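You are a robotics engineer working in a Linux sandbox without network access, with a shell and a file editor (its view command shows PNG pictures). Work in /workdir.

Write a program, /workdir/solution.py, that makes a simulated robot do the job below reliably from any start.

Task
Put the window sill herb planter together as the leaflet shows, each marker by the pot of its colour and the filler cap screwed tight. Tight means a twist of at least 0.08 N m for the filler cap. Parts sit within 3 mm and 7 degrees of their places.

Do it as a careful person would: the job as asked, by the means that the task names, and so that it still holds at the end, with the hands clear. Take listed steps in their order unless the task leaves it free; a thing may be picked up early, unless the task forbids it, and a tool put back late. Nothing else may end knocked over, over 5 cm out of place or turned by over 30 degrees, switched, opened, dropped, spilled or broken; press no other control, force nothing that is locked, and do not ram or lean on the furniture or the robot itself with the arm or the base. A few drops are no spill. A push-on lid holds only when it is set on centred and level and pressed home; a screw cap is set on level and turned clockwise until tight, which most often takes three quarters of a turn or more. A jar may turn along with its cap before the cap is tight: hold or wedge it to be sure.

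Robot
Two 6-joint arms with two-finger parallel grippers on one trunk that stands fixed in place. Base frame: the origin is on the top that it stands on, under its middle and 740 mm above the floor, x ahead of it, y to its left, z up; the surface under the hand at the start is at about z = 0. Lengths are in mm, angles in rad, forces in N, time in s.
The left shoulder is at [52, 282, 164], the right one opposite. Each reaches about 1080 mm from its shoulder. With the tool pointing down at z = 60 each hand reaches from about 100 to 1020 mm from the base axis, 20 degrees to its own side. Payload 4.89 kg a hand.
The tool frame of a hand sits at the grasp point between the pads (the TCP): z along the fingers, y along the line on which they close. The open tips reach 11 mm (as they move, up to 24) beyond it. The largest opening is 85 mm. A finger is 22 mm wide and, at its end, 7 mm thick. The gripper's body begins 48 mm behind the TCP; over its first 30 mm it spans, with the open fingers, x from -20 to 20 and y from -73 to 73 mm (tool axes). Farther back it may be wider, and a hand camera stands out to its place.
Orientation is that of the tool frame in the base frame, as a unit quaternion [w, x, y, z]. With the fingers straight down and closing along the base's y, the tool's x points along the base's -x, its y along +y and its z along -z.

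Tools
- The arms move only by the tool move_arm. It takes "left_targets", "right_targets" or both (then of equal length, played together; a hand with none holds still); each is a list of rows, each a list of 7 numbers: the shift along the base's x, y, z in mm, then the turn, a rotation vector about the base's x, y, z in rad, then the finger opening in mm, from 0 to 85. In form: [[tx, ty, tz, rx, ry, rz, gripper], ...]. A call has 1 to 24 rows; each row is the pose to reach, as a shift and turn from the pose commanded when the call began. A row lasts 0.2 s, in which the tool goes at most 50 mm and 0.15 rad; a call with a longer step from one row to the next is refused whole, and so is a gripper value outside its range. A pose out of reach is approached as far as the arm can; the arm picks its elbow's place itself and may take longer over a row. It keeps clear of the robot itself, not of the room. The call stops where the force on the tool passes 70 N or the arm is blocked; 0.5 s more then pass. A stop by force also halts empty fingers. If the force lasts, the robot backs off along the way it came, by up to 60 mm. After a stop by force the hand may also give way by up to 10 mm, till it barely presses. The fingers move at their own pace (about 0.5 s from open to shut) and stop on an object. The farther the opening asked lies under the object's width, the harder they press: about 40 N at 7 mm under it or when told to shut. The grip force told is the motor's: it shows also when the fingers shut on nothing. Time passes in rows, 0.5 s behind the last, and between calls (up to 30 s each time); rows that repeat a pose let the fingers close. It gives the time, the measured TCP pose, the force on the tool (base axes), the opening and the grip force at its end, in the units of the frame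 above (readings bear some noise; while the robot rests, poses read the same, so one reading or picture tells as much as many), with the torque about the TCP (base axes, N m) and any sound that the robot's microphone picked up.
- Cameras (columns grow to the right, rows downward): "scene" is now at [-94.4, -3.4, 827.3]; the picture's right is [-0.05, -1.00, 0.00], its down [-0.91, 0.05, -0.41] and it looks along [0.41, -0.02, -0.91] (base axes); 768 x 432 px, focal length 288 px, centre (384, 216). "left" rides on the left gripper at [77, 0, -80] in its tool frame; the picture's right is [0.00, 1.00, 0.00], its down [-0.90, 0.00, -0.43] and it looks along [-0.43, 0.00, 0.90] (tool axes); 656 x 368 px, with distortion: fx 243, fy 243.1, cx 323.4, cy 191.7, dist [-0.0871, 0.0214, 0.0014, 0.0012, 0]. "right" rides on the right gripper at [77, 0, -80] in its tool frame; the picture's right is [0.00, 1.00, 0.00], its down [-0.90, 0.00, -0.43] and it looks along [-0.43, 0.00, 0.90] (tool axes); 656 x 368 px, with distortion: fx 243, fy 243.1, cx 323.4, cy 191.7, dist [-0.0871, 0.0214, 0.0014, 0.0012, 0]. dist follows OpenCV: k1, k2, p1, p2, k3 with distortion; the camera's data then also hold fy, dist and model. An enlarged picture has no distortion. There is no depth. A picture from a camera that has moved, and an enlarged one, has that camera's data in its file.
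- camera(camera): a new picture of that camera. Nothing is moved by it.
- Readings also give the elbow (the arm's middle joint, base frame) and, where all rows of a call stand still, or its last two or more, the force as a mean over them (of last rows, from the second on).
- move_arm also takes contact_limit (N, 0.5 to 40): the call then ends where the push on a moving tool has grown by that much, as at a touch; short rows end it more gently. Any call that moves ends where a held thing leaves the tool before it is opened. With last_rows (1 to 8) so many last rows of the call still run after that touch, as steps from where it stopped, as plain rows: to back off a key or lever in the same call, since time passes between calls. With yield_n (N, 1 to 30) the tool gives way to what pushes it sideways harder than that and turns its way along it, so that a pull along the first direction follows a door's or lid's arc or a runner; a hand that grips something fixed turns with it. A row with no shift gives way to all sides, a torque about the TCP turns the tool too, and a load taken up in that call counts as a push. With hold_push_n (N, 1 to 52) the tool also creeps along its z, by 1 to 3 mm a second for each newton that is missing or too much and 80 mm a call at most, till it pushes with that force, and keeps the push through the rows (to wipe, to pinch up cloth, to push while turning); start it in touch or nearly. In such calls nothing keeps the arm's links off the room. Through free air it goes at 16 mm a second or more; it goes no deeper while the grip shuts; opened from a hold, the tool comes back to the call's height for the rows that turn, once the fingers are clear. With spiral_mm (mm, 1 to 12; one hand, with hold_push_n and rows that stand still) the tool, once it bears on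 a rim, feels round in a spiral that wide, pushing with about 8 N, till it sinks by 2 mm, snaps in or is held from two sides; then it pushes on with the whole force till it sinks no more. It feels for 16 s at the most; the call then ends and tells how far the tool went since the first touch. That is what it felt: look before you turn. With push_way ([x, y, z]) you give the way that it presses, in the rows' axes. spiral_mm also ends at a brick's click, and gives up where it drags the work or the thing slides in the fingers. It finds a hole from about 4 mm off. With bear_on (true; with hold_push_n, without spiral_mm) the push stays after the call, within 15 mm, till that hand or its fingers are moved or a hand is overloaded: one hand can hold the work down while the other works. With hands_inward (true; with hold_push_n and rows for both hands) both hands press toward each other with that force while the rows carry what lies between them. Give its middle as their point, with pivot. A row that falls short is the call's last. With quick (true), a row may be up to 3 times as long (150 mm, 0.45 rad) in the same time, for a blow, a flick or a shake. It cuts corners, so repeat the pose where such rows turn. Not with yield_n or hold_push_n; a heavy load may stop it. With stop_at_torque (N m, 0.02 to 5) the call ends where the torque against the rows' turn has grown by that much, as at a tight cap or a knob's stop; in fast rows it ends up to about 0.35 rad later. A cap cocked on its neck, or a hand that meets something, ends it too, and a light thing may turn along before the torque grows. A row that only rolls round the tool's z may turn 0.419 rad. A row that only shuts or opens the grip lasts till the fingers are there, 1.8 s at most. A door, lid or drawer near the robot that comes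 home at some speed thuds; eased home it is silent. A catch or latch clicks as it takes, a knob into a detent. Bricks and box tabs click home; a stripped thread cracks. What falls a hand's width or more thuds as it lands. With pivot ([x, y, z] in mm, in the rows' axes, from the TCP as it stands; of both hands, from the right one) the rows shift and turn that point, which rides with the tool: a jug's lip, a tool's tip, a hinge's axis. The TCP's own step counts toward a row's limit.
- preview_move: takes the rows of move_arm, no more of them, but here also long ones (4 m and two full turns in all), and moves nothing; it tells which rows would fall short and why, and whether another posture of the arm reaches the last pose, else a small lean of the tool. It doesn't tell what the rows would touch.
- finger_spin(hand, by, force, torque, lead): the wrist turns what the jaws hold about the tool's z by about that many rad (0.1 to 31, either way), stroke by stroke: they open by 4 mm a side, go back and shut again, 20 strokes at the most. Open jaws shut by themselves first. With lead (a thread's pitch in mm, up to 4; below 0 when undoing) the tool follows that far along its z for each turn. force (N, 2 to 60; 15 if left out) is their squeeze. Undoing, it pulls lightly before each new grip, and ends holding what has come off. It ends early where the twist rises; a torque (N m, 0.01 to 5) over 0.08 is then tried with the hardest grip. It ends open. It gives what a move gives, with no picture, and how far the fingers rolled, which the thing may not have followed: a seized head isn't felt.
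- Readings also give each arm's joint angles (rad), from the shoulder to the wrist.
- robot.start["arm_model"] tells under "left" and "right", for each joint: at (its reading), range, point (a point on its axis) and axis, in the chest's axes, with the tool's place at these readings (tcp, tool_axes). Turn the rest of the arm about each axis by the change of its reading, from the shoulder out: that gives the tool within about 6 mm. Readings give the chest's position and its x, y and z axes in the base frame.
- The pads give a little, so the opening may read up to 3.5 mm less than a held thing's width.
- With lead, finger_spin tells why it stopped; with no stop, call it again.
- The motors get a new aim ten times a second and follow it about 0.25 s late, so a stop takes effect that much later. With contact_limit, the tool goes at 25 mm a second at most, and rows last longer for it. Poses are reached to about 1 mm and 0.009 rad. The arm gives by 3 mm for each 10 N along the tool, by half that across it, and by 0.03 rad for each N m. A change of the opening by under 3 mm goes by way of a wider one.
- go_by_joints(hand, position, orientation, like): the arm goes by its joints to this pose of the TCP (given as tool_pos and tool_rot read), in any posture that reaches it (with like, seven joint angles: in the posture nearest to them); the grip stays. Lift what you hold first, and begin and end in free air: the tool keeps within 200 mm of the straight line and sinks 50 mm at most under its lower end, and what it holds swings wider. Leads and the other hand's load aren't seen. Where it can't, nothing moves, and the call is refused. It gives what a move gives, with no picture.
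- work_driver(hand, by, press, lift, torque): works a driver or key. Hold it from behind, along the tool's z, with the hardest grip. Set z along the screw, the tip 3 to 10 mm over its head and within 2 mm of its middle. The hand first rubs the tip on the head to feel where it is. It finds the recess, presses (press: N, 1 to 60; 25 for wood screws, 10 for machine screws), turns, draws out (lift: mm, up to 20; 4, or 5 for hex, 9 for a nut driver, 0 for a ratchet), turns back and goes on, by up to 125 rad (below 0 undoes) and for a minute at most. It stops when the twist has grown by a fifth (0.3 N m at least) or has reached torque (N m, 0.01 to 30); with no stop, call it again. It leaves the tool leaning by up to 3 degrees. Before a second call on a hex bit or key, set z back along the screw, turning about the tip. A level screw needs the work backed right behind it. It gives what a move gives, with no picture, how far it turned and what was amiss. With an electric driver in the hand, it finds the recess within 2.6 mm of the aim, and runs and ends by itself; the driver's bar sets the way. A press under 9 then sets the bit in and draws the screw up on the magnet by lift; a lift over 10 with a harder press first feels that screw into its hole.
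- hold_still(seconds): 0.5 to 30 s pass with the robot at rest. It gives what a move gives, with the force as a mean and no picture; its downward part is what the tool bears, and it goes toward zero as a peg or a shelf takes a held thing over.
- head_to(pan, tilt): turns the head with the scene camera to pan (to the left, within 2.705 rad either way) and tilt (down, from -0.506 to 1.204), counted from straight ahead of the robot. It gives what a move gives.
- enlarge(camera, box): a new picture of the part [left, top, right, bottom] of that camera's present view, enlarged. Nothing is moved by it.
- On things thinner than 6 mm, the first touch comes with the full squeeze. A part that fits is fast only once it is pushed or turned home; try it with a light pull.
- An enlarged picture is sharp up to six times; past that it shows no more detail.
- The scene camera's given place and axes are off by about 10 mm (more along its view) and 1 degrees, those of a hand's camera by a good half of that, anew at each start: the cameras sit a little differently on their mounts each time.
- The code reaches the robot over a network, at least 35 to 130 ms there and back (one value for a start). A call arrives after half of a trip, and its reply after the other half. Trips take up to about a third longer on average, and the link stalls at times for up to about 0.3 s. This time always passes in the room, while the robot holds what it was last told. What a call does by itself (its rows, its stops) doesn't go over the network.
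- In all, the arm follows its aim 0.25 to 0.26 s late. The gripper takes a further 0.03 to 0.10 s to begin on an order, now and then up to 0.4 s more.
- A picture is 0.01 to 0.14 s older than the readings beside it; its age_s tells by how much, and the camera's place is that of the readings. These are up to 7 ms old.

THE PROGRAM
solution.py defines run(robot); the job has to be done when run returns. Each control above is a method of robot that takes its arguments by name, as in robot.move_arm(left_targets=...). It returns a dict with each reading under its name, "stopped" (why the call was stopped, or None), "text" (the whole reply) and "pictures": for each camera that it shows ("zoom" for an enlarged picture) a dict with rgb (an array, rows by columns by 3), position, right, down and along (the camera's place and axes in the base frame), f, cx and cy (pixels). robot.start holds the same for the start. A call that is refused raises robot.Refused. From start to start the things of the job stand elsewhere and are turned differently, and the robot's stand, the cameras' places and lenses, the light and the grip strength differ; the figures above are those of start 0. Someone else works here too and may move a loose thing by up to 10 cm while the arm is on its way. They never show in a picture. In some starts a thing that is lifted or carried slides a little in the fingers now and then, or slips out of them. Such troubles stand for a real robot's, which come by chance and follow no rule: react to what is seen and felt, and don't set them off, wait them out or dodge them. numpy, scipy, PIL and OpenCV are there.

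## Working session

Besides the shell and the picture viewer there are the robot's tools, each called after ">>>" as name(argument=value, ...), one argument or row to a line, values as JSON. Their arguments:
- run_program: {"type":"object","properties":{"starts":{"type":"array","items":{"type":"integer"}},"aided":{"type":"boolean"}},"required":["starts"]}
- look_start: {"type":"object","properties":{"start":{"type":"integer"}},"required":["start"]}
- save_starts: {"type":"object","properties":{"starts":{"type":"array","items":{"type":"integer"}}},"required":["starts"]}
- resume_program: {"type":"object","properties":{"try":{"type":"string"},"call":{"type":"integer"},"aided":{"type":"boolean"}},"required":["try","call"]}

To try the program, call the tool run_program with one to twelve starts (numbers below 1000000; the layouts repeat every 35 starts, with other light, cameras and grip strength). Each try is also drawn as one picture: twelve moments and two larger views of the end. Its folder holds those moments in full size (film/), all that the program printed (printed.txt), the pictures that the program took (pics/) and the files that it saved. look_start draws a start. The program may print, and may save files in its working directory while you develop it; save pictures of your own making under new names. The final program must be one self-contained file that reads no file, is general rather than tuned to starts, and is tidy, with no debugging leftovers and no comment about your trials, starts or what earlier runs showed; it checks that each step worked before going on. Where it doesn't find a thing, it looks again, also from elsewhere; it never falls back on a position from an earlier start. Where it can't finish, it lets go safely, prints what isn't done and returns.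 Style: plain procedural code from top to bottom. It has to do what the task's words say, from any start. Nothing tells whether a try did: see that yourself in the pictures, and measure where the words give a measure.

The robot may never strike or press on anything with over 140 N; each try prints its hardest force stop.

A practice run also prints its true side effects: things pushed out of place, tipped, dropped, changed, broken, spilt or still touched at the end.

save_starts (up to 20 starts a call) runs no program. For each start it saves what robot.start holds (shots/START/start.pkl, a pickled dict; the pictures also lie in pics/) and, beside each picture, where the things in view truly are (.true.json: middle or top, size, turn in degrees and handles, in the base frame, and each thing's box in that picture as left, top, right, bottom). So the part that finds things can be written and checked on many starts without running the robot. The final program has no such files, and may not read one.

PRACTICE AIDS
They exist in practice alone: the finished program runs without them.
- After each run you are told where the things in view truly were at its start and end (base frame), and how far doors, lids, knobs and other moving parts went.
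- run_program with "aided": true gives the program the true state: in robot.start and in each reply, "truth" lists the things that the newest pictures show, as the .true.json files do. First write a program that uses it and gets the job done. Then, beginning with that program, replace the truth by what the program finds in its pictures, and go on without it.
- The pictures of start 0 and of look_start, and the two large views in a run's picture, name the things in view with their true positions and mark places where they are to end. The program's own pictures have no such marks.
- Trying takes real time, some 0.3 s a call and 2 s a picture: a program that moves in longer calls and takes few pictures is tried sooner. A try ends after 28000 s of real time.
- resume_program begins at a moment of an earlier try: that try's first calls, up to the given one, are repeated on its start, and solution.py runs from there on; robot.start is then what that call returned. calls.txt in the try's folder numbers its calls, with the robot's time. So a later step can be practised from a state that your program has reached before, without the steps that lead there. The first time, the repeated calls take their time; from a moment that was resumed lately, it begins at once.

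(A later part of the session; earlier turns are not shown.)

```bash
cd /workdir && cat src/a_shapes.py src/b_vision.py
```

```text
"""Puts the window sill herb planter together in the order of its leaflet.

Lengths are in mm, angles in rad, and poses are 4 x 4 matrices in the base frame.
Every part is a dict with its kind and its pose as last seen by a hand camera.
"""
from types import SimpleNamespace

import cv2
import numpy as np
from scipy.spatial.transform import Rotation

HANDS = ("left", "right")
HERBS = ("basil", "sage", "chives")
YAWS = np.arange(24) * np.pi / 12
now = SimpleNamespace()


class Trouble(Exception):
    """A step did not work."""


# ---------------------------------------------------------------- poses

def pose_at(x=0.0, y=0.0, z=0.0, yaw=0.0):
    return twist([x, y, z, 0, 0, yaw])


def twist(step):
    """The pose that a shift and a rotation vector describe."""
    pose = np.eye(4)
    pose[:3, :3] = Rotation.from_rotvec(step[3:]).as_matrix()
    pose[:3, 3] = step[:3]
    return pose


def inverse(pose):
    return np.linalg.inv(pose)


def apply(pose, points):
    return np.asarray(points, float) @ pose[:3, :3].T + pose[:3, 3]


def shifted(pose, x=0.0, y=0.0, z=0.0):
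    return pose_at(x, y, z) @ pose


def turn_between(first, second):
    return Rotation.from_matrix(second[:3, :3] @ first[:3, :3].T).as_rotvec()


def distance(first, second):
    return np.linalg.norm(first[:3, 3] - second[:3, 3])


def yaw_of(pose):
    return np.arctan2(pose[1, 0], pose[0, 0])


def tilt_of(pose):
    return np.arccos(np.clip(pose[2, 2], -1, 1))


def wrap(angle):
    return (angle + np.pi) % (2 * np.pi) - np.pi


def ramp(value, low, high):
    return np.clip((value - low) / (high - low), 0, 1)


# ---------------------------------------------------------------- shapes

def spaced(low, high, gap):
    return np.linspace(low, high, int(np.ceil((high - low) / gap)) + 1)


def circle(radius, z, x=0.0, y=0.0, count=48):
    angle = np.arange(count) * 2 * np.pi / count
    return np.column_stack([x + radius * np.cos(angle), y + radius * np.sin(angle), np.full(count, z)])


def cone(foot_radius, top_radius, foot, top, x=0.0, y=0.0):
    """Points on the skin of an upright, cut-off cone."""
    return np.vstack([circle(np.interp(z, (foot, top), (foot_radius, top_radius)), z, x, y)
                      for z in spaced(foot, top, 10)])


def block(length, width, foot, top):
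    """Points on the sides and the top of a box."""
    grid = np.meshgrid(spaced(-length / 2, length / 2, 8), spaced(-width / 2, width / 2, 8), spaced(foot, top, 10))
    x, y, z = (axis.ravel() for axis in grid)
    return np.column_stack([x, y, z])[(abs(x) == length / 2) | (abs(y) == width / 2) | (z == top)]


def round_hole(radius, z, x=0.0, y=0.0, count=32):
    """Points on the edge of a hole, each with the way that leads off the material."""
    points = circle(radius, z, x, y, count)
    return np.hstack([points, ([x, y, z] - points) / radius])


def round_top(radius, z):
    return round_hole(radius, z) * [1, 1, 1, -1, -1, 1]


def square_edge(length, width, z, x=0.0, y=0.0, outward=1, gap=7, share=0.92):
    """Points on the edge of a rectangle, each with the way that leads off the material."""
    rows = []
    for side in (-1, 1):
        rows += [[x + u, y + side * width / 2, z, 0, side * outward, 0]
                 for u in spaced(-length / 2, length / 2, gap) * share]
        rows += [[x + side * length / 2, y + v, z, side * outward, 0, 0]
                 for v in spaced(-width / 2, width / 2, gap / 2) * share]
    return np.array(rows)


# Places on the lid, from the middle of its top, and on the holder, from the middle of its foot.
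HERB_X = {"basil": -106, "sage": -30, "chives": 46}
POT_Y, SLOT_Y, GAUGE, NECK = 10, -34, (113, 26), (113, -18)
LID_TOP = 72
MARKER_SOCKETS = {"chives": (-55, -30, 10), "basil": (0, -30, 10), "sage": (55, -30, 10)}
TUBE_SOCKET, STICK_SOCKET = (-35, 30, 8), (35, 30, 8)

LID_EDGES = np.vstack([square_edge(300, 100, 0), round_hole(8.4, 0, *GAUGE, count=20)]
                      + [round_hole(23.4, 0, x, POT_Y) for x in HERB_X.values()]
                      + [square_edge(12.8, 4.4, 0, x, SLOT_Y, -1, gap=4, share=0.6) for x in HERB_X.values()])

# body: convex pieces whose silhouette has the colour; extra: pieces that only take room;
# edges: sharp edges and the measure that falls across them.
SHAPES = {
    "trough": dict(colour="white", body=[], extra=[block(300, 100, 0, 66)],
                   edges=(square_edge(300, 100, 66, share=0.8), "bright")),
    "lid": dict(colour="wood", body=[], extra=[block(300, 100, -6, 0), block(291, 91, -13, -6), cone(11.4, 11.4, 0, 12, *NECK)],
                edges=(LID_EDGES, "bright")),
    "seated lid": dict(colour="tan", body=[block(300, 100, -6, 0)], extra=[cone(11.4, 11.4, 0, 12, *NECK)],
                       edges=(LID_EDGES, "bright")),
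    "holder": dict(colour="wood", body=[block(170, 110, 0, 28)], extra=[]),
    "cap": dict(colour="bluish", body=[cone(15.9, 15.9, 0, 16)], extra=[], edges=(round_top(15.8, 16), "glossy")),
    "tube": dict(colour="pale", body=[np.vstack([circle(6.6, 0), cone(7.7, 7.7, 4, 53)]), cone(10.4, 10.4, 53, 81)],
                 extra=[], edges=(np.vstack([round_hole(4.6, 81), round_top(10.2, 81)]), "glossy")),
    "stick": dict(colour="red", body=[cone(3.9, 3.9, 0, 77), np.vstack([circle(4, 77), cone(6.2, 6.2, 80, 95)])], extra=[]),
    "cup": dict(colour="dark", body=[cone(18, 23, 0, 44), cone(26, 26, 44, 59)], extra=[],
                edges=(round_hole(20.5, 59, count=64), "lit")),
}
for herb, colour, height in zip(HERBS, ("green", "purple", "yellowish"), (102, 102, 114)):
    SHAPES[herb + " pot"] = dict(colour=colour, body=[cone(15, 20, 0, 50), cone(23, 23, 50, 64)],
                                 extra=[cone(14, 18, 66, height)], edges=(round_hole(20.2, 63.5, count=48), "lit"))
    SHAPES[herb + " marker"] = dict(colour=colour, body=[block(12, 4, 0, 18), block(34, 4, 18, 40)], extra=[])


def lies(part):
    return tilt_of(part["pose"]) > 1


def shape_of(part):
    if part["kind"] == "tube" and lies(part) and part["pose"][2, 3] < 20:
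        return dict(SHAPES["tube"], colour="mint")
    return SHAPES["seated lid" if part["kind"] == "lid" and part.get("seated") else part["kind"]]


def lying_pose(kind):
    """The part at rest on its side, with its middle over the origin."""
    rests = []
    for slope in np.linspace(0, 0.2, 11):
        pose = twist([0, 0, 0, np.pi / 2 - slope, 0, 0])
        points = apply(pose, np.vstack(SHAPES[kind]["body"]))
        (x, y, z), floor = points.mean(axis=0), points[:, 2].min()
        rests.append((z - floor, shifted(pose, -x, -y, -floor)))
    return min(rests, key=lambda rest: rest[0])[1]


def pieces(part):
    shape = shape_of(part)
    return [apply(part["pose"], piece) for piece in shape["body"] + shape["extra"]]


def skin(part):
    return np.vstack(pieces(part))


def own_skin(part):
    return skin(dict(part, pose=np.eye(4)))


def fingertip(opening):
    """How far the fingertips reach beyond the TCP."""
    return np.sqrt(57.5 ** 2 - (opening / 2 - 5.5) ** 2) - 33


def hand_boxes(opening):
    """The gripper, its camera and the wrist as boxes in the tool frame: rows of lowest and highest corner."""
    tip, inner = fingertip(opening), opening / 2
    finger = np.array([[[-11, inner, tip - 8], [11, inner + 7.5, tip]],
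                       [[-11, inner, tip - 30], [11, inner + 15, tip - 8]],
                       [[-15, inner, tip - 46], [15, inner + 22, tip - 30]],
                       [[-20, 0, -78], [20, max(62, inner + 32), tip - 46]]])
    finger[3, 0, 1] = 0.7 * inner
    mirrored = np.sort(finger * [1, -1, 1], axis=1)
    rest = [[[-20, -45, -78], [20, 45, -48]], [[-44, -44, -190], [44, 44, -78]],
            [[44, -24, -115], [97, 24, -62]], [[-62, -62, -300], [62, 62, -190]]]
    return np.vstack([finger, mirrored, rest])


def box_corners(box):
    return np.array(np.meshgrid(*box.T)).reshape(3, -1).T


# ---------------------------------------------------------------- pictures

TABLE_COLOUR = np.array([74.0, 101.0, 132.0])
WHOLE_VIEW = [0, 0, 656, 368]


def tone(rgb, name):
    """How much each pixel, balanced on the table's colour, is of the named kind (about 0 to 1)."""
    red, green, blue = (rgb[..., channel] + 5 for channel in range(3))
    warm, cool = np.log(red / green), np.log(blue / green)
    if name == "bright":
        return red / 200
    if name == "glossy":
        return blue / 200
    if name == "lit":
        return np.log(green) / 2
    if name == "black":
        return ramp(blue, 55, 25)
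    if name == "dark":
        return ramp(blue, 130, 40)
    if name == "white":
        return ramp(red, 50, 90) * ramp(warm, -0.24, -0.14) * ramp(cool, -0.22, -0.12) * ramp(cool, 0.22, 0.12)
    if name == "wood":
        return ramp(warm - cool, -0.1, 0.25) * ramp(red, 40, 80)
    if name == "tan":
        return ramp(warm - cool, -0.5, 0.6)
    if name == "pale":
        return ramp(cool - warm, -0.2, 0.25)
    if name == "mint":
        return ramp(cool, 0.22, 0.1) * ramp(warm, -0.06, -0.14) * ramp(green, 100, 135)
    if name == "bluish":
        return ramp(cool - warm, -0.3, 1.2)
    if name == "blue":
        return ramp(cool - warm, 0.2, 1.2)
    if name == "red":
        return ramp(warm, 0.2, 0.5) * ramp(cool, 0.45, 0.25)
    if name == "green":
        return ramp(warm, -0.15, -0.4) * ramp(cool, 0.05, -0.25)
    if name == "purple":
        return ramp(warm, -0.22, 0.0) * ramp(cool, 0.15, 0.38)
    if name == "yellow":
        return ramp(cool + warm, -0.25, -0.55) * ramp(warm, -0.35, -0.15) * ramp(cool, -0.3, -0.55)
    if name == "yellowish":
        return ramp(cool, 0.0, -0.9) * ramp(warm, -0.35, -0.15)
    return ramp(warm, -0.14, -0.22) * ramp(warm, -0.6, -0.5) * ramp(cool, 0.1, 0.17) * ramp(cool, 0.5, 0.42)


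def camera_frame(picture):
    axes, _, back = np.linalg.svd(np.column_stack([picture["right"], picture["down"], picture["along"]]))
    frame = pose_at(*picture["position"])
    frame[:3, :3] = axes @ back
    return frame


def new_shot(hand, picture, tool_pose, opening):
    return dict(hand=hand, frame=camera_frame(picture), f=picture["f"], tool=tool_pose, opening=opening,
                centre=np.array([picture["cx"], picture["cy"]]) - 0.5,
                rgb=(picture["rgb"] * now.gain.get(hand, 1)).astype(np.float32))


def balance(hand, shots):
    """Sets the camera's gain so that the table has its usual colour in these shots and in later ones."""
    spots = np.array([[x, y, 0] for x in range(0, 480, 6) for y in range(-400, 400, 6)])
    views = [(shot, project(shot, spots)) for shot in shots]
    colours = np.vstack([sample(shot["rgb"], pixels[lookup(free_view(shot), pixels)]) for shot, pixels in views])
    colours = colours[colours.max(axis=1) < 248] + 5
    bluish = np.log(colours[:, 2] / colours[:, 0])
    now.gain[hand] = TABLE_COLOUR / (np.median(colours[abs(bluish - np.percentile(bluish, 75)) < 0.12], axis=0) - 5)
    for shot in shots:
        shot["rgb"] *= now.gain[hand]


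def eye(shot):
    return shot["frame"] @ now.mount[shot["hand"]]


def project(shot, points):
    seen = apply(inverse(eye(shot)), points)
    return shot["f"] * seen[..., :2] / np.maximum(seen[..., 2:], 5) + shot["centre"]


def sample(image, pixels):
    grid = pixels.astype(np.float32).reshape(-1, pixels.shape[-2] if pixels.ndim > 2 else 1, 2)
    values = cv2.remap(image, grid, None, cv2.INTER_LINEAR, borderMode=cv2.BORDER_REPLICATE)
    return values.reshape(pixels.shape[:-1] + image.shape[2:])


def lookup(mask, pixels):
    """The mask at these pixels; False outside of the picture."""
    column, row = np.moveaxis(np.rint(pixels).astype(int), -1, 0)
    inside = (column >= 0) & (column < mask.shape[1]) & (row >= 0) & (row < mask.shape[0])
    return inside & (mask[row * inside, column * inside] > 0)


def paint(mask, shot, points, value, rim=0):
    """Fills the outline of a convex piece, widened by rim pixels."""
    outline = cv2.convexHull(np.rint(project(shot, points).clip(-9000, 9000)).astype(np.int32))
    cv2.fillConvexPoly(mask, outline, value)
    if rim >= 1:
        cv2.polylines(mask, [outline], True, value, int(2 * rim))
    return mask


def free_view(shot):
    """Where the hand's own fingers leave the view free."""
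    mask = np.ones(shot["rgb"].shape[:2], np.uint8)
    slack = np.array([[-1, 0, -1], [1, 0, 1]]) if shot["hand"] in now.calibrated else np.array([[-7], [7]])
    for box in hand_boxes(shot["opening"] + 1)[:9]:
        paint(mask, shot, apply(shot["tool"], box_corners(box + slack)), 0)
    return mask


# ---------------------------------------------------------------- fitting a shape to pictures

def silhouette(part, shot):
    """Points on the part's silhouette, and the way out of it in the picture."""
    solids = pieces(part)
    outlines = [project(shot, solid) for solid in solids]
    hulls = [cv2.convexHull(pixels.astype(np.float32), returnPoints=False).ravel() for pixels in outlines]
    points, ways = [], []
    for index in range(len(shape_of(part)["body"])):
        solid, pixels, hull = solids[index], outlines[index], hulls[index]
        others = [outlines[k][hulls[k]].astype(np.float32) for k in range(len(solids)) if k != index]
        sides = pixels[np.roll(hull, -1)] - pixels[hull]
        lengths = np.linalg.norm(sides, axis=1)
        count = 64 if np.ptp(solid, axis=0).max() < 150 else 160
        along = (np.arange(count) + 0.5) / count * lengths.sum()
        side = np.searchsorted(np.cumsum(lengths), along)
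        share = (np.cumsum(lengths)[side] - along) / lengths[side]
        spots = solid[hull[side]] * share[:, None] + solid[np.roll(hull, -1)[side]] * (1 - share[:, None])
        outward = sides[side, ::-1] * [1, -1] / lengths[side, None]
        bare = [all(cv2.pointPolygonTest(other, tuple(pixel), False) < 0 for other in others)
                for pixel in project(shot, spots) + outward * 0.5]
        points.append(spots[bare])
        ways.append(outward[bare])
    return np.vstack(points), np.vstack(ways)


def sharp_edges(part, shot):
    """Points on the part's sharp edges, and the way off the material in the picture."""
    edges, pose = shape_of(part)["edges"][0], part["pose"]
    points = apply(pose, edges[:, :3])
    pixels = project(shot, points)
    along = project(shot, apply(pose, edges[:, :3] + np.cross(edges[:, 3:], [0, 0, 0.1]))) - pixels
    outward = along[:, ::-1] * [1, -1] / (np.linalg.norm(along, axis=1, keepdims=True) + 1e-9)
    facing = (eye(shot)[:3, 3] - points) @ pose[:3, 2] > 15
    return points[facing], outward[facing]


def cover(part, shot):
    """For each pixel, the height of what stands before the part there."""
    top = np.where(free_view(shot) > 0, -1000, 1000).astype(np.float32)
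    solids = [solid for other in now.parts if other is not part.get("self", part) and other["pose"] is not None
              for solid in pieces(other)]
    for solid in solids:
        height = solid[:, 2].max()
        if height < eye(shot)[2, 3] - 20:
            top = np.maximum(top, paint(np.full_like(top, -1000), shot, solid, height))
    return top


def measure_edges(part, shot, top, reach):
    """Seeks the picture's edges within reach of the shape's.

    Gives the shape's points, the normals of the planes through the camera and the edges found,
    each point's distance from its plane in mm and in pixels, and how many points were in view."""
    shape, camera = shape_of(part), eye(shot)
    groups = [(*silhouette(part, shot), shape["colour"])] if shape["body"] else []
    if "edges" in shape:
        groups.append((*sharp_edges(part, shot), shape["edges"][1]))
    found, in_view = [], 0
    for points, outward, colour in groups:
        pixels = project(shot, points)
        shown = lookup(np.ones_like(top[6:, 6:]), pixels - 3)
        if shown.any():
            shown &= sample(top, pixels) < points[:, 2] + 3
        if not shown.any():
            continue
        points, outward, pixels = points[shown], outward[shown], pixels[shown]
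        in_view += len(points)
        scale = shot["f"] / np.median(apply(inverse(camera), points)[:, 2])
        span = max(reach * scale, 2.5)
        step = max(span / 14, 0.4)
        half = max(2, round(max(1.2, 0.3 * scale) / step))
        offsets = np.arange(-round(span / step) - 2 * half, round(span / step) + 2 * half + 1) * step
        profile = sample(shot["rgb"], pixels[:, None] + outward[:, None] * offsets[:, None])
        level = tone(profile, colour)
        fall = level[:, :-4 * half] + level[:, half:-3 * half] - level[:, 3 * half:-half] - level[:, 4 * half:]
        change = sum(np.linalg.norm(profile[:, 2 * half - k:-2 * half - k] - profile[:, 2 * half + k:len(offsets) - 2 * half + k], axis=2)
                     for k in range(1, half + 1))
        strength = change * np.sqrt(np.maximum(fall, 0))
        rows, best = np.arange(len(points)), strength[:, 1:-1].argmax(axis=1) + 1
        before, peak, after = (strength[rows, best + k] for k in (-1, 0, 1))
        real = (peak >= np.maximum(before, after)) & (fall[rows, best] > 0.2)
        offset = offsets[best + 2 * half] + step * 0.5 * (before - after) / np.minimum(before - 2 * peak + after, -1e-6)
        line = np.column_stack([outward * shot["f"], -((pixels - shot["centre"]) * outward).sum(axis=1) - offset])
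        normals = line / np.linalg.norm(line, axis=1, keepdims=True) @ camera[:3, :3].T
        miss = ((points - camera[:3, 3]) * normals).sum(axis=1)
        found.append(np.column_stack([points, normals, miss, offset])[real])
    found = np.vstack(found + [np.zeros((0, 8))])
    return found[:, :3], found[:, 3:6], found[:, 6], found[:, 7], in_view


def sensitivity(points, normals, frame):
    """How the points' distances change with a small twist in the frame."""
    return np.hstack([normals @ frame[:3, :3], np.cross(points - frame[:3, 3], normals) @ frame[:3, :3]])


def robust_step(rows, miss, spread, so_far, scale, trust=500.0):
    """The step that best removes the misses, where each unknown is likely to stay within its spread."""
    step, prior = np.zeros(len(spread)), 1 / (np.asarray(spread) + 1e-6) ** 2
    for _ in range(5):
        weighted = rows.T * trust / max(len(miss), 1) / (1 + ((miss + rows @ step) / scale) ** 2)
        step = -np.linalg.solve(weighted @ rows + np.diag(prior), weighted @ miss + prior * so_far)
    return step


def fit(part, shots, spread, frame=None, reach=10, start=None):
    """The pose in which the part matches the shots best, and the share of its outline that agrees.

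    The spread tells how freely it may shift and turn along the axes of the frame. A seventh
    unknown lets blur widen the whole outline, so that this is not taken for nearness."""
    trial = dict(part, self=part.get("self", part), pose=part["pose"] if start is None else start)
    frame = pose_at(*trial["pose"][:3, 3]) if frame is None else frame
    covers, so_far = [cover(trial, shot) for shot in shots], np.zeros(7)
    for span in [r for r in (18, 14, 10, 7, 5, 3.5, 2.5) if r <= reach] + [1.8, 1.2, 1.2]:
        found = [measure_edges(trial, shot, top, span) for shot, top in zip(shots, covers)]
        points, normals, miss, pixels = (np.concatenate([f[k] for f in found]) for k in range(4))
        rows = np.column_stack([sensitivity(points, normals, frame), np.ones(len(miss))])
        step = robust_step(rows, miss + so_far[6], [*spread, 0.3], so_far, max(span / 5, 0.3))
        trial["pose"] = frame @ twist(step[:6]) @ inverse(frame) @ trial["pose"]
        frame, so_far = frame @ twist(step[:6]), so_far + step
    agree = np.sum((abs(miss) < 0.7) | (abs(pixels) < 1))
    return trial["pose"], agree / max(sum(f[4] for f in found), 40)


def best_fit(part, shot, spread, frame=None, reach=10):
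    """The best of several fits that seek ever farther from the expected pose."""
    best = fit(part, [shot], spread, frame, 1)
    for span in (3.5, 7, 14):
        if span <= reach and best[1] < 0.9:
            pose = fit(part, [shot], spread, frame, span)[0]
            pose, quality = fit(part, [shot], spread, None if frame is None else pose @ inverse(part["pose"]) @ frame, 2.5, pose)
            best = (pose, quality) if quality > best[1] + 0.03 else best
    return best


def fit_mount(hand, lid, shots):
    """Finds how the camera sits on its hand, along with the lid's place, from views out of several sides."""
    spread = [9, 9, 0, 0, 0, 0.1] + [6] * 3 + [0.02] * 3 + [0.5]
    views = [fit(lid, [shot], [20, 20, 8, 0.02, 0.02, 0.1], reach=14)[0] for shot in shots]
    so_far = np.zeros(13)
    anchors = [apply(inverse(eye(shot)) @ view, LID_EDGES[::5, :3]) for shot, view in zip(shots, views)]
    for span in (0, 0, 0, 3.5, 2.5, 1.8, 1.2, 1.2):
        rows, misses = [], []
        for shot, anchor in zip(shots, anchors):
            if span:
                points, normals, miss = measure_edges(lid, shot, cover(lid, shot), span)[:3]
            else:
                points = np.tile(apply(lid["pose"], LID_EDGES[::5, :3]), (2, 1))
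                normals = np.vstack([np.cross(anchor, axis) for axis in np.eye(3)[:2]]) @ eye(shot)[:3, :3].T
                normals /= np.linalg.norm(normals, axis=1, keepdims=True)
                miss = ((points - eye(shot)[:3, 3]) * normals).sum(axis=1)
            blur = apply(inverse(eye(shot)), points)[:, 2:] / shot["f"] * (span > 0)
            rows.append(np.hstack([sensitivity(points, normals, lid["pose"]), -sensitivity(points, normals, eye(shot)), blur]))
            misses.append(miss + blur[:, 0] * so_far[12])
        step = robust_step(np.vstack(rows), np.concatenate(misses), spread, so_far, max(span / 6, 0.25) if span else 5, 5000)
        so_far += step
        lid["pose"] = lid["pose"] @ twist(step[:6])
        now.mount[hand] = now.mount[hand] @ twist(step[6:12])
    return min(fit(lid, [shot], np.zeros(6), reach=1)[1] for shot in shots)


# ---------------------------------------------------------------- searching the table

CELL, MAP_X, MAP_Y = 3.0, np.arange(-90, 720, 3.0), np.arange(-600, 690, 3.0)
MAP = np.stack(np.meshgrid(MAP_X, MAP_Y, indexing="ij"), axis=-1)
ROOM_X, ROOM_Y = np.arange(-200, 851, 10), np.arange(-700, 751, 10)


def overhead(shots, colour, z, hidden):
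    """A map of how much the shots show of the colour at height z, leaving out the hidden parts."""
    total, weights = np.zeros(MAP.shape[:2]), np.zeros(MAP.shape[:2])
    spots = np.dstack([MAP, np.full(MAP.shape[:2], z)])
    for shot in shots:
        level = tone(shot["rgb"], colour).astype(np.float32)
        for part in hidden:
            for solid in pieces(part):
                paint(level, shot, solid, 0.4 if colour == "blue" else 0, rim=2)
        pixels, ray = project(shot, spots), eye(shot)[:3, 3] - spots
        weight = lookup(free_view(shot), pixels) * (ray[..., 2] / np.linalg.norm(ray, axis=2)) ** 4
        total += weight * sample(level, pixels)
        weights += weight
    return (total / (weights + 0.05)).astype(np.float32)


def stencil(kind, attitude):
    """Weights that favour the part's plan and the lack of its colour around it."""
    size = 2 * int(np.ptp(skin(dict(kind=kind, pose=attitude))[:, :2], axis=0).max() * 0.55 / CELL + 8) + 1
    inside = np.zeros((size, size), np.uint8)
    for solid in SHAPES[kind]["body"] or SHAPES[kind]["extra"]:
        plan = apply(attitude, solid)[:, 1::-1] / CELL + size // 2
        cv2.fillConvexPoly(inside, cv2.convexHull(np.rint(plan * 16).astype(np.int32)), 1, shift=4)
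    if kind == "cup" and attitude[2, 2] > 0.9:
        inside = cv2.erode(inside, cv2.getStructuringElement(cv2.MORPH_ELLIPSE, (5, 5)))
    around = cv2.dilate(inside, cv2.getStructuringElement(cv2.MORPH_ELLIPSE, (11, 11))) - inside
    weights = inside / inside.sum() - around / around.sum()
    if kind == "lid":
        holes = np.zeros_like(inside)
        for x in HERB_X.values():
            middle = apply(attitude, [x, POT_Y, 0])[1::-1] / CELL + size // 2
            cv2.circle(holes, tuple(np.rint(middle).astype(int).tolist()), round(20 / CELL), 1, -1)
        weights = weights / 2 + (inside - holes) / (inside - holes).sum() / 2 - holes / holes.sum() / 2
    return weights.astype(np.float32)


def candidates(part, shots, attitudes, colour, z, support=None, count=5):
    """The likeliest poses of the part on the table or on top of the support, each with its score."""
    hidden = [other for other in now.parts if other is not part and other["pose"] is not None
              and other is not support and (support is None or other["kind"] != "trough")]
    level = overhead(shots, colour, z, hidden)
    best, choice = np.full(level.shape, -1, np.float32), np.zeros(level.shape, int)
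    for index, attitude in enumerate(attitudes):
        score = cv2.filter2D(level, -1, stencil(part["kind"], attitude), borderType=cv2.BORDER_CONSTANT)
        choice[score > best] = index
        best = np.maximum(best, score)
    if support is not None:
        plan = apply(inverse(support["pose"]), np.dstack([MAP, np.zeros(level.shape)]))[..., :2]
        best[(abs(plan) > own_skin(support)[:, :2].max(axis=0)).any(axis=2)] = -1
    found = []
    for _ in range(count):
        cell = np.unravel_index(best.argmax(), best.shape)
        found.append((best[cell], shifted(attitudes[choice[cell]], *MAP[cell])))
        best[np.linalg.norm(MAP - MAP[cell], axis=2) < 45] = -1
    return found


def carve(shots):
    """The height up to which the shots leave room for something unknown, in cells of 10 mm."""
    levels = np.arange(10, 281, 10)
    spots = np.stack(np.meshgrid(ROOM_X, ROOM_Y, levels, indexing="ij"), axis=-1).astype(np.float32)
    filled = np.ones(spots.shape[:3], bool)
    for shot in shots:
        clear = (tone(cv2.blur(shot["rgb"], (3, 3)), "table") > 0.4).astype(np.uint8)
        for part in now.parts:
            for solid in pieces(part) if part["pose"] is not None else []:
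                paint(clear, shot, solid, 1, rim=5)
        clear = cv2.morphologyEx(clear, cv2.MORPH_OPEN, np.ones((4, 4), np.uint8))
        filled &= ~lookup(clear * free_view(shot), project(shot, spots))
    return (np.cumprod(filled, axis=2) * levels).max(axis=2).astype(np.float32)
```

```bash
cd /workdir && cat src/c_motion.py
```

```text
# ---------------------------------------------------------------- moving

POINTING_DOWN = np.diag([-1.0, 1.0, -1.0, 1.0])
SIDE = {"left": 1, "right": -1}
OTHER = {"left": "right", "right": "left"}
ARM_BASE = {hand: np.array([60.0, 420.0 * side]) for hand, side in SIDE.items()}
MAST = np.array([10.0, 0.0])


def note(reply):
    """Keeps a reply's readings and lets carried parts follow their carriers."""
    now.readings.update(reply)
    follow_carriers()
    return reply


def follow_carriers():
    for part in now.parts:
        carrier = part["carrier"]
        if carrier is not None:
            base = tool(carrier) if in_hand(part) else carrier["pose"]
            part["pose"] = None if base is None else base @ part["offset"]


def attach(part, carrier, offset=None):
    part.update(carrier=carrier, offset=offset)
    follow_carriers()


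def held_by(hand):
    return next((part for part in now.parts if part["carrier"] == hand), None)


def in_hand(part):
    return isinstance(part["carrier"], str)


def tool(hand):
    pose = pose_at(*now.readings[hand + "_tool_pos"])
    pose[:3, :3] = Rotation.from_quat(np.roll(now.readings[hand + "_tool_rot"], -1)).as_matrix()
    return pose


def opening_of(hand):
    return now.readings[hand + "_width"]


def hand_pose(point, yaw, lean=0.0):
    """The tool pointing down; at yaw 0 its camera is on the robot's side, and a lean moves the wrist away from it."""
    return pose_at(*point, yaw) @ twist([0, 0, 0, 0, lean, 0]) @ POINTING_DOWN


def heading(pose):
    return np.arctan2(-pose[0, 1], pose[1, 1])


def wrist_spot(hand, pose):
    return apply(pose, [0, 0, -242])[:2] - ARM_BASE[hand]


def middle_yaw(hand, pose):
    """The yaw at which the last joint stands in the middle of its range."""
    x, y = wrist_spot(hand, pose)
    return np.arctan2(y, x) + SIDE[hand] * np.arcsin(134 / max(np.hypot(x, y), 200))


def wrist_turn(hand, pose):
    return wrap(heading(pose) - middle_yaw(hand, pose))


def between(hand, first, last, stride=45.0):
    """Poses from the first to the last, turning the way that the wrist has room for."""
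    yaws = [middle_yaw(hand, pose) + wrist_turn(hand, pose) for pose in (first, last)]
    leans = [turn_between(POINTING_DOWN, pose_at(yaw=-yaw) @ pose) for yaw, pose in zip(yaws, (first, last))]
    ends = np.array([[*pose[:3, 3], yaw, *lean] for pose, yaw, lean in zip((first, last), yaws, leans)])
    turn = abs(yaws[1] - yaws[0]) + np.linalg.norm(leans[1] - leans[0])
    count = max(1, int(np.ceil(max(distance(first, last) / stride, turn / 0.14))))
    return [pose_at(*row[:4]) @ twist([0, 0, 0, *row[4:]]) @ POINTING_DOWN for row in np.linspace(*ends, count + 1)[1:]]


def rows_for(hand, poses):
    rows, turn = [], np.zeros(3)
    for pose in poses:
        short = turn_between(now.aim[hand], pose)
        long = short * (1 - 2 * np.pi / max(np.linalg.norm(short), 1e-9))
        turn = short if np.linalg.norm(short - turn) < np.linalg.norm(long - turn) + 1e-6 or not short.any() else long
        rows.append([float(value) for value in (*(pose[:3, 3] - now.aim[hand][:3, 3]), *turn, now.grip[hand])])
    return rows


def in_reach(hand, poses):
    keys = [poses[int(round(index))] for index in np.linspace(0, len(poses) - 1, min(len(poses), 24))]
    return "every row is in reach" in now.robot.preview_move(**{hand + "_targets": rows_for(hand, keys)})["text"]


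def follow(hand, poses, **options):
    """Moves through the poses; tells whether it was stopped on the way."""
    for first in range(0, len(poses), 21):
        stretch = poses[first:first + 21]
        reply = note(now.robot.move_arm(**{hand + "_targets": rows_for(hand, stretch)}, **options))
        off = distance(tool(hand), stretch[-1]) + 150 * np.linalg.norm(turn_between(tool(hand), stretch[-1]))
        now.aim[hand] = tool(hand) if reply["stopped"] or off > 7 or "hold_push_n" in options else stretch[-1]
        check_hold(hand)
        if reply["stopped"]:
            return True
        if off > 15 and "hold_push_n" not in options:
            raise Trouble(f"the {hand} hand fell short of its way")
    return False


def check_hold(hand):
    part = held_by(hand)
    if part is not None and opening_of(hand) < 2.5:
        attach(part, None)
        part["pose"] = None
        raise Trouble(f"the {part['kind']} left the fingers")


def move(hand, poses):
    if follow(hand, poses):
        raise Trouble(f"the {hand} hand was stopped: {now.readings['stopped']}")


def set_grip(hand, opening):
    now.grip[hand] = opening
    follow(hand, [now.aim[hand]] * 2)


def rise(hand, height):
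    move(hand, between(hand, now.aim[hand], shifted(now.aim[hand], z=height)))


def feel_down(hand, depth, force, stride=4.0):
    """Lowers the hand by the depth or until it touches; tells whether it touched."""
    poses = between(hand, now.aim[hand], shifted(now.aim[hand], z=-depth), stride)
    return follow(hand, poses, contact_limit=force)


def settle(hand, goal, point=(0, 0, 0), within=0.6):
    """Moves to the goal, then corrects until a point of the tool frame is where the goal puts it."""
    move(hand, between(hand, now.aim[hand], goal, stride=25))
    correct(hand, goal, point, within)


def correct(hand, goal, point=(0, 0, 0), within=0.6):
    for _ in range(3):
        miss = apply(goal, point) - apply(tool(hand), point)
        if abs(miss[:2]).max() < within and abs(miss[2]) < 2 * within:
            return
        move(hand, [shifted(now.aim[hand], *miss)])


def skyline(skipped):
    """The height of everything on the table, widened by a safety margin."""
    height = now.unknown.copy()
    for part in now.parts:
        if part["pose"] is not None and part is not skipped and not in_hand(part):
            points = skin(part)
            np.maximum.at(height, room_cells(points), points[:, 2])
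    return cv2.dilate(height, cv2.getStructuringElement(cv2.MORPH_ELLIPSE, (7, 7)))


def room_cells(points):
    return tuple(np.clip(np.rint((points[..., k] - axis[0]) / 10).astype(int), 0, len(axis) - 1)
                 for k, axis in enumerate((ROOM_X, ROOM_Y)))


def route(hand, goal, stops=()):
    """Poses up from where the hand is, over everything on the way, past the stops and down to the goal."""
    start, load = now.aim[hand], held_by(hand)
    bulk = [box_corners(box) for box in hand_boxes(opening_of(hand) if load else now.grip[hand])]
    bulk = np.vstack(bulk + ([apply(load["offset"], own_skin(load)[::3])] if load else []))
    stops = [shifted(stop, z=-stop[2, 3]) for stop in (start, *stops, goal)]
    across = [pose for first, last in zip(stops, stops[1:]) for pose in between(hand, first, last)]
    swept = np.array([apply(pose, bulk) for pose in stops[:1] + across])
    level = max((np.maximum(skyline(load)[room_cells(swept)], 115) + 20 - swept[..., 2]).max(), goal[2, 3])
    up = between(hand, start, shifted(stops[0], z=level)) if start[2, 3] < level - 1 else []
    heights = np.linspace(max(start[2, 3], level), level, len(across) + 1)[1:]
    corners = [start] + up + [shifted(pose, z=z) for pose, z in zip(across, heights)] + [goal]
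    return [pose for first, last in zip(corners, corners[1:]) for pose in between(hand, first, last, stride=48)]


def intrusion(hand, poses, part):
    """How deeply the held part cuts into the room that the mast and the arms' shoulders need."""
    load, depth = apply(part["offset"], own_skin(part)[::3]), 0.0
    for pose in poses:
        pans = {hand: middle_yaw(hand, pose), OTHER[hand]: middle_yaw(OTHER[hand], now.aim[OTHER[hand]])}
        posts = [MAST] + [ARM_BASE[arm] + out * SIDE[arm] * np.array([np.sin(pan), -np.cos(pan)])
                          for arm, pan in pans.items() for out in (0, 70, 140)]
        depth += max(90 - np.linalg.norm(apply(pose, load)[:, None, :2] - posts, axis=2).min(), 0)
    return depth


def open_route(hand, goal):
    """A route to the goal that the arm can follow, or None; a long load is turned where it has room."""
    detour = [hand_pose([350, 130 * SIDE[hand], 0], heading(goal))]
    turn_in_the_middle = [hand_pose([330, 0, 0], heading(pose)) for pose in (now.aim[hand], goal)]
    routes = (route(hand, goal, stops) for stops in ([], detour, turn_in_the_middle))
    load = held_by(hand)
    if load is not None and load["kind"] == "lid":
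        routes = sorted(routes, key=lambda poses: intrusion(hand, poses, load))
    return next((poses for poses in routes if in_reach(hand, poses)), None)


def travel(hand, goal):
    make_room_for(hand)
    poses = open_route(hand, goal)
    if poses is None:
        raise Trouble(f"the {hand} arm finds no way")
    now.busy.add(hand)
    move(hand, poses)


def make_room_for(hand):
    for other in now.busy - {hand}:
        park(other)


def park(hand):
    rest = hand_pose([350, 470 * SIDE[hand], 340], 0)
    move(hand, open_route(hand, rest) or route(hand, rest))
    now.busy.discard(hand)


def obstacles_near(point, skipped):
    """Clouds of points on the things round a point, each with how much a touch would matter."""
    solid = now.unknown[..., None] >= np.arange(10, 281, 10)
    inner = cv2.erode(solid.astype(np.uint8), np.ones((3, 3), np.uint8)) & np.roll(solid, -1, axis=2)
    unknown = np.argwhere(solid & (inner == 0)) * 10.0 + [ROOM_X[0], ROOM_Y[0], 10]
    clouds = [(unknown, 0.3)] + [(skin(part), 1.0) for part in now.parts if part["pose"] is not None and part is not skipped]
    clouds = [(cloud[np.linalg.norm(cloud[:, :2] - point[:2], axis=1) < 230], weight) for cloud, weight in clouds]
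    return [(cloud.astype(np.float32), weight) for cloud, weight in clouds if len(cloud)]


def crowding(pose, opening, obstacles):
    """A cost that grows as the hand in this pose comes close to things, or its body to the table."""
    boxes = hand_boxes(opening)
    middles, halves = boxes.mean(axis=1), (boxes[:, 1] - boxes[:, 0]) / 2
    cost = 6 * max(8 - (apply(pose, middles[8:])[:, 2] - halves[8:] @ abs(pose[2, :3])).min(), 0)
    for cloud, weight in obstacles:
        points = apply(inverse(pose), cloud)
        points = points[(abs(points[:, 0]) < 115) & (abs(points[:, 1]) < 95) & (points[:, 2] < 45)]
        if len(points):
            gaps = abs(points[:, None] - middles) - halves
            gap = (np.linalg.norm(np.maximum(gaps, 0), axis=2) + np.minimum(gaps.max(axis=2), 0)).min()
            cost += weight * (max(16 - gap, 0) ** 2 / 25 + 6 * max(3 - gap, 0))
    return cost


def strain(hand, pose):
    """A cost that grows as the pose comes close to the limits of the arm."""
    reach = np.linalg.norm(wrist_spot(hand, pose))
    turn = abs(wrist_turn(hand, pose))
    across = max(-SIDE[hand] * apply(pose, [0, 0, -242])[1] - 100, 0)
    return turn ** 2 / 3 + 300 * max(turn - 2.7, 0) + max(275 - reach, 0) ** 2 / 100 + max(reach - 500, 0) / 20 + across / 4


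def shoot(hand, points=None):
    """A picture from the hand's camera, enlarged on the points if there are any."""
    box = WHOLE_VIEW
    if points is not None:
        lens = now.lens[hand]
        seen = apply(inverse(tool(hand) @ lens["place"] @ now.mount[hand]), points)
        flat = (seen[:, :2] / np.maximum(seen[:, 2:], 20)).clip(-1.5, 1.5)
        spread = (flat ** 2).sum(axis=1, keepdims=True)
        pixels = flat * (1 + lens["dist"][0] * spread + lens["dist"][1] * spread ** 2) * lens["f"] + [lens["cx"], lens["cy"]]
        low = (pixels.min(axis=0) - 10).clip(0, [546, 298])
        box = [int(value) for value in (*low, *np.maximum(pixels.max(axis=0) + 10, low + [110, 70]).clip(0, [656, 368]))]
    reply = note(now.robot.enlarge(camera=hand, box=box))
    return new_shot(hand, reply["pictures"]["zoom"], tool(hand), opening_of(hand))


def surroundings(part, margin):
    """The corners of a box round the part."""
    points = skin(part)
    return box_corners(np.array([points.min(axis=0) - [margin, margin, 0], points.max(axis=0) + [margin, margin, 0]]))
```

```bash
cd /workdir && sed -n 1,330p src/d_job.py
```

```text
# ---------------------------------------------------------------- finding the parts

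LOOKOUTS = {"right": ((400, -300, 1.57), (330, -60, 1.57), (330, -60, 2.9)),
            "left": ((400, 330, -1.57), (330, 250, 0.0), (330, 130, -2.4))}

# The colour to look for from above, the height at which it shows, the height of the
# part's own origin, and in how many steps of 5 degrees the part's looks repeat.
SIGNS = {"lid": ("wood", 13, 13, 72), "trough": ("white", 60, 0, 36), "holder": ("wood", 26, 0, 36),
         "cap": ("blue", 12, 0, 1), "chives pot": ("yellow", 52, 0, 1), "sage pot": ("purple", 56, 0, 1),
         "basil pot": ("green", 56, 0, 1), "cup": ("black", 57, 0, 1)}
FALLEN_COLOURS = {"cap": "blue", "tube": "mint", "stick": "red", "cup": "dark",
                  "basil": "green", "sage": "purple", "chives": "yellow"}


def part_of(kind):
    return next(part for part in now.parts if part["kind"] == kind)


def base_of(part):
    return part_of("trough" if part["kind"] == "lid" else "lid")


def on_table(part):
    """How freely a part may shift and turn on a level surface."""
    return [8, 8, 0, 0, 0, 0.1 if has_sides(part) or lies(part) else 0]


def has_sides(part):
    return part["kind"] in ("lid", "trough", "holder") or "marker" in part["kind"]


def survey():
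    """Pictures of the whole table from above, taken by the hands that are empty."""
    shots = []
    for hand, lookouts in LOOKOUTS.items():
        if held_by(hand) is None:
            now.grip[hand] = 0
            for x, y, yaw in lookouts:
                travel(hand, hand_pose([x, y, 380], yaw))
                shots.append(shoot(hand))
            if hand not in now.gain:
                balance(hand, shots[-3:])
    return shots


def best_views(part, shots, spread, reach=14):
    """The part's pose in the shot that agrees best, and how well the two best shots agree."""
    views = sorted((fit(part, [shot], spread, reach=reach) for shot in shots), key=lambda view: -view[1])
    return views[0][0], (views[0][1] + views[1][1]) / 2


def place(part, pose):
    part["pose"] = pose
    follow_carriers()


def standing_guesses(part, shots):
    """Where the part may stand upright: for each place a rank, how well the shots agree, and the pose."""
    colour, z, origin, turns = SIGNS[part["kind"]]
    if part["seated"]:
        z = origin = LID_TOP
    attitudes = [pose_at(z=origin, yaw=step * np.pi / 36) for step in range(turns)]
    guesses = []
    for score, start in candidates(part, shots, attitudes, colour, z):
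        place(part, start)
        pose, quality = best_views(part, shots, on_table(part))
        if part["kind"] == "holder":
            pose, quality = max((stocked(part, pose @ pose_at(yaw=yaw), shots) for yaw in (0, np.pi)), key=lambda way: way[1])
        if score > 0.03:
            guesses.append((score ** (3 if part["kind"] in ("lid", "trough") else 0.5) * quality, quality, pose))
    return guesses


def fallen_guesses(part, shots):
    """Where the part may lie after a fall, or stand on top of the lid or the holder."""
    lid, holder = part_of("lid"), part_of("holder")
    supports = [(None, 0)] + [(other, top) for other, top in ((lid, LID_TOP), (holder, 28))
                              if other["pose"] is not None and (other is holder or other["seated"])]
    guesses = []
    for support, floor in supports:
        ways = [[pose_at(z=floor, yaw=yaw) @ lying_pose(part["kind"]) for yaw in YAWS]]
        if support is not None and part["kind"] in SIGNS:
            ways.append([pose_at(z=floor)])
        for attitudes in ways:
            z = apply(attitudes[0], own_skin(part))[:, 2].mean()
            colour = FALLEN_COLOURS[part["kind"].split()[0]]
            for score, start in candidates(part, shots, attitudes, colour, z, support, count=1 if support else 14):
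                for turn in (0, np.pi) if score > 0.1 else ():
                    middle = pose_at(*apply(start, np.vstack(SHAPES[part["kind"]]["body"])).mean(axis=0))
                    place(part, middle @ pose_at(yaw=turn) @ inverse(middle) @ start)
                    pose, quality = best_views(part, shots, on_table(part), reach=7)
                    guesses.append((score ** 0.2 * quality, quality, pose))
    return guesses


def likeliest(part, guesses):
    """The guess of the highest rank, where places count less that a close look has found empty."""
    def rank(guess):
        return guess[0] * 0.5 ** sum(kind == part["kind"] and distance(pose, guess[2]) < 20 for kind, pose in now.found_empty)
    return max([guess for guess in guesses if guess[1] > 0.35], key=rank, default=(0, 0, None))


def pick_out(part, shots):
    """Sets the part's pose to its likeliest place in the shots, or to None."""
    holder, guesses = part_of("holder"), []
    place(part, None)
    if part["kind"] in SIGNS:
        guesses = standing_guesses(part, shots)
    elif holder["pose"] is not None:
        place(part, holder["pose"] @ part["socket"])
        quality = max(best_views(part, shots, [2, 2, 0, 0, 0, 0], reach=3.5)[1], 0.4)
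        guesses = [(quality, quality, part["pose"])]
    _, quality, pose = likeliest(part, guesses)
    if quality < (0.5 if part["hand"] is None else 0.75) and part["kind"].split()[0] in FALLEN_COLOURS:
        _, fallen_quality, fallen_pose = likeliest(part, fallen_guesses(part, shots))
        pose = fallen_pose if fallen_quality > quality + 0.15 else pose
    place(part, pose)
    if part["socket"] is not None and pose is not None and not lies(part):
        attach(part, holder, part["socket"])


def stock():
    """The parts that came in the holder and are neither in a hand nor in their places yet."""
    return [part for part in now.parts if part["socket"] is not None and not part["seated"] and not in_hand(part)]


def stocked(holder, pose, shots):
    """The holder's pose, and how well the coloured parts that should stand in it show there."""
    place(holder, pose)
    trials = [dict(part, self=part, pose=pose @ part["socket"]) for part in stock() if part["kind"] != "tube"]
    return pose, np.mean([best_views(trial, shots, [2, 2, 0, 0, 0, 0], reach=3.5)[1] for trial in trials])


def calibrate(hand):
    """Looks at the lid from three places to learn how the camera sits on the hand."""
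    lid, side = part_of("lid"), SIDE[hand]
    x, y = np.clip(lid["pose"][:2, 3] + [40, 0], [260, -140], [330, 140])
    lean = np.clip((x - lid["pose"][0, 3] - 40) / 250, 0, 0.4)
    shots = []
    for pose in (hand_pose([x, y - 75 * side, 160], 0, lean), hand_pose([x, y + 75 * side, 220], 0, lean),
                 hand_pose([x - 20, y, 190], -1.9 * side)):
        move(hand, between(hand, now.aim[hand], pose)) if shots else travel(hand, pose)
        shots.append(shoot(hand, surroundings(lid, 25)))
    if fit_mount(hand, lid, shots) > 0.65:
        now.calibrated.add(hand)
    else:
        now.mount[hand] = np.eye(4)


def find_parts():
    """Surveys the table and finds every part that stands on it; the first time, also sets up the cameras."""
    shots = survey()
    if len(now.calibrated) < 2:
        pick_out(part_of("lid"), shots)
        for hand in HANDS * 2:
            if hand not in now.calibrated and part_of("lid")["pose"] is not None:
                calibrate(hand)
        if len(now.calibrated) < 2:
            raise Trouble("the lid was not seen well enough")
    whole = len(shots) == 6
    loose = [part for part in now.parts if part["carrier"] is None and (whole or part["pose"] is None)
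             and (part["kind"] != "holder" or stock())]
    for part in loose:
        place(part, None)
    for part in loose:
        pick_out(part, shots)
    if whole:
        now.unknown = carve(shots)


def look_at(hand, part, spread, frame=None, reach=14):
    """Measures the part closely; tells whether it was there."""
    pose, quality = best_fit(part, shoot(hand, surroundings(part, reach)), spread, frame, reach)
    if quality < 0.45:
        return False
    part["pose"] = pose
    if part["carrier"] is not None:
        part["offset"] = inverse(part["carrier"]["pose"]) @ pose
    follow_carriers()
    return True


def expect(hand, part):
    """Measures a part that should still be where it was last seen."""
    if not look_at(hand, part, on_table(part)):
        now.found_empty.append((part["kind"], part["pose"]))
        attach(part, None)
        place(part, None)
        raise Trouble(f"the {part['kind']} is no longer where it was seen")


# ---------------------------------------------------------------- picking up

# spots: where the pads meet the part; width: its width there; opening: that of the fingers on their way down;
# bite: how far the fingertips reach past the spot; depth: how far the part sinks into its place;
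# hover: from where, counted from its place, both it and the place show well.
HOLDS = {"lid": dict(spots=[(8, POT_Y, -3), (-68, POT_Y, -3)], width=30.3, opening=62, bite=8, depth=7, hover=(0, 25, 125)),
         "cap": dict(spots=[(0, 0, 10)], width=31, opening=48, bite=7, depth=6),
         "tube": dict(spots=[(0, 0, 68)], width=20.4, opening=38, bite=12, depth=53, hover=(-26, -25, 85)),
         "stick": dict(spots=[(0, 0, 87)], width=12.6, opening=30, bite=9, depth=76),
         "cup": dict(spots=[(0, 0, 52)], width=51.2, opening=68, bite=13, depth=44)}
for herb in HERBS:
    HOLDS[herb + " pot"] = dict(spots=[(0, 0, 57)], width=45.5, opening=62, bite=10 if herb == "chives" else 13, depth=50)
    HOLDS[herb + " marker"] = dict(spots=[(0, 0, 31)], width=34.2, opening=43, bite=10, depth=18)
LEANS = (0, 0.26, -0.26, 0.44, -0.44, 0.6, 0.8)


def lowest_tip(pose, width):
    return apply(pose, [[x, 0, fingertip(width)] for x in (-11, 11)])[:, 2].min()


def grasp_pose(part, spot, yaw, lean):
    """The tool's pose for a grip; on a lying part, yaw and lean count as if it stood."""
    hold = HOLDS[part["kind"]]
    if lies(part):
        pose, floor = part["pose"] @ hand_pose(spot, yaw + np.pi / 2, lean), skin(part)[:, 2].min() + 0.5
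    else:
        pose, floor = hand_pose(apply(part["pose"], spot), yaw + (yaw_of(part["pose"]) + np.pi / 2) * has_sides(part), lean), 2
    pose = pose @ pose_at(z=hold["bite"] - fingertip(hold["width"]))
    return shifted(pose, z=max(floor - lowest_tip(pose, hold["width"]), 0))


def grips(part):
    """The yaws and leans in which the part can be gripped, each with a cost."""
    if lies(part):
        leans = (1.25, 1.0) if has_sides(part) else (0.8, 1.0)
        return [(yaw, sign * lean, 10 * rank) for yaw, sign in ((0, 1), (np.pi, -1)) for rank, lean in enumerate(leans)]
    x, y = min((part["pose"][:2, 3] - base for base in ARM_BASE.values()), key=np.linalg.norm)
    yaws = (0, np.pi) if has_sides(part) else YAWS + np.arctan2(y, x)
    return [(yaw, lean, 25 * abs(lean)) for yaw in yaws for lean in LEANS]


def seat_pose(part):
    """Where the part belongs, in the base frame."""
    if part["kind"] != "lid":
        return part_of("lid")["pose"] @ part["seat"]
    trough = part_of("trough")["pose"]
    return trough @ pose_at(z=LID_TOP, yaw=0 if np.cos(yaw_of(trough) + 1.05) > 0 else np.pi)


def settings(hand, part, offset):
    """The turns in which the hand may set the part into its place, with their costs, cheapest first."""
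    seat = seat_pose(part)
    rim = seat[2, 3] + HOLDS[part["kind"]]["depth"] + 3
    obstacles = [(cloud[(cloud[:, 2] > rim) | (np.linalg.norm(cloud[:, :2] - seat[:2, 3], axis=1) > 65)], weight)
                 for cloud, weight in obstacles_near(seat[:3, 3], part)]
    facing = yaw_of(seat) + np.pi / 2
    ranked = []
    for turn in [0] if has_sides(part) else YAWS + facing - heading(seat @ inverse(offset)):
        pose = seat @ pose_at(yaw=turn) @ inverse(offset)
        ranked.append((crowding(pose, HOLDS[part["kind"]]["width"] + 9, obstacles) + strain(hand, pose)
                       + 3 * (1 - np.cos(heading(pose) - facing)), turn))
    return sorted(ranked)


def open_setting(hand, part, offset):
    """The cheapest turn in which the arm can bring the part down into its place, or None."""
    for _, turn in settings(hand, part, offset)[:8]:
        if open_route(hand, shifted(seat_pose(part) @ pose_at(yaw=turn) @ inverse(offset), z=5)):
            return turn
    return None


def plan_grasp(part):
    """The hand, spot, yaw and lean that leave the most room at both ends of the part's way."""
    hold = HOLDS[part["kind"]]
    obstacles = obstacles_near(part["pose"][:3, 3], part)
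    plans, hand_costs = [], {}
    for rank, spot in enumerate(hold["spots"]):
        for yaw, lean, cost in grips(part):
            pose = grasp_pose(part, spot, yaw, lean)
            offset = inverse(pose) @ part["pose"]
            cost += crowding(pose, hold["opening"], obstacles) + 80 * rank
            for hand in HANDS:
                key = (hand, spot, yaw * has_sides(part), lean)
                if key not in hand_costs:
                    hand_costs[key] = settings(hand, part, offset)[0][0]
                plans.append((cost + strain(hand, pose) + hand_costs[key], hand, spot, yaw, lean))
    for _, hand, *grasp in sorted(plans)[:60]:
        make_room_for(hand)
        now.grip[hand] = hold["opening"]
        pose = grasp_pose(part, *grasp)
        if open_route(hand, pose) and open_setting(hand, part, inverse(pose) @ part["pose"]) is not None:
            return hand, grasp
    raise Trouble(f"no hand reaches the {part['kind']}")


def draw_clear(hand, lid):
    """Draws the lid out from under an arm's shoulder, through free room, before it is lifted high."""
    start, height = now.aim[hand], skyline(lid)
    load = apply(lid["offset"], own_skin(lid)[::3])
    ways = []
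    for reach, yaw in [(0, 0)] + [(reach, yaw) for reach in (30, 60, 90) for yaw in YAWS]:
        goal = shifted(start, reach * np.cos(yaw), reach * np.sin(yaw))
        swept = np.array([apply(pose, load) for pose in [start] + between(hand, start, goal, stride=15)])
        blocked = (height[room_cells(swept)] > swept[..., 2]).sum(axis=1)
        ways.append((intrusion(hand, [goal], lid) + reach / 10 + (blocked.max() - blocked[0]), reach, yaw))
    for _, reach, yaw in sorted(ways)[:6]:
        poses = between(hand, start, shifted(start, reach * np.cos(yaw), reach * np.sin(yaw)), stride=10)
        if in_reach(hand, poses):
            return move(hand, poses)


def pick_up(part):
    """Looks at the part once more from just above, grips it and lifts it."""
    hold = HOLDS[part["kind"]]
    hand, grasp = plan_grasp(part)
    clear = skin(part)[:, 2].max() - lowest_tip(grasp_pose(part, *grasp), hold["width"]) + 12
    travel(hand, shifted(grasp_pose(part, *grasp), z=max(clear + 20, 75)))
    expect(hand, part)
    settle(hand, shifted(grasp_pose(part, *grasp), z=clear), within=1.5)
    expect(hand, part)
    goal = grasp_pose(part, *grasp)
    correct(hand, shifted(goal, z=clear), within=0.8)
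    if feel_down(hand, tool(hand)[2, 3] - goal[2, 3], force=5, stride=5) and tool(hand)[2, 3] > goal[2, 3] + 2.5:
        raise Trouble(f"the fingers met something on their way to the {part['kind']}")
    correct(hand, goal, within=0.8)
    set_grip(hand, 0)
    if abs(opening_of(hand) - hold["width"]) > 3.5:
        set_grip(hand, hold["opening"])
        raise Trouble(f"the fingers missed the {part['kind']}")
    offset = inverse(tool(hand)) @ part["pose"]
    part.update(hand=hand, home=tool(hand), spot=grasp[0], seated=False)
    attach(part, hand, shifted(offset, y=-apply(offset, grasp[0])[1]))
    move(hand, between(hand, now.aim[hand], shifted(now.aim[hand], z=30), stride=8))
    if part["kind"] == "lid":
        measure_hold(hand, part)
        draw_clear(hand, part)
```

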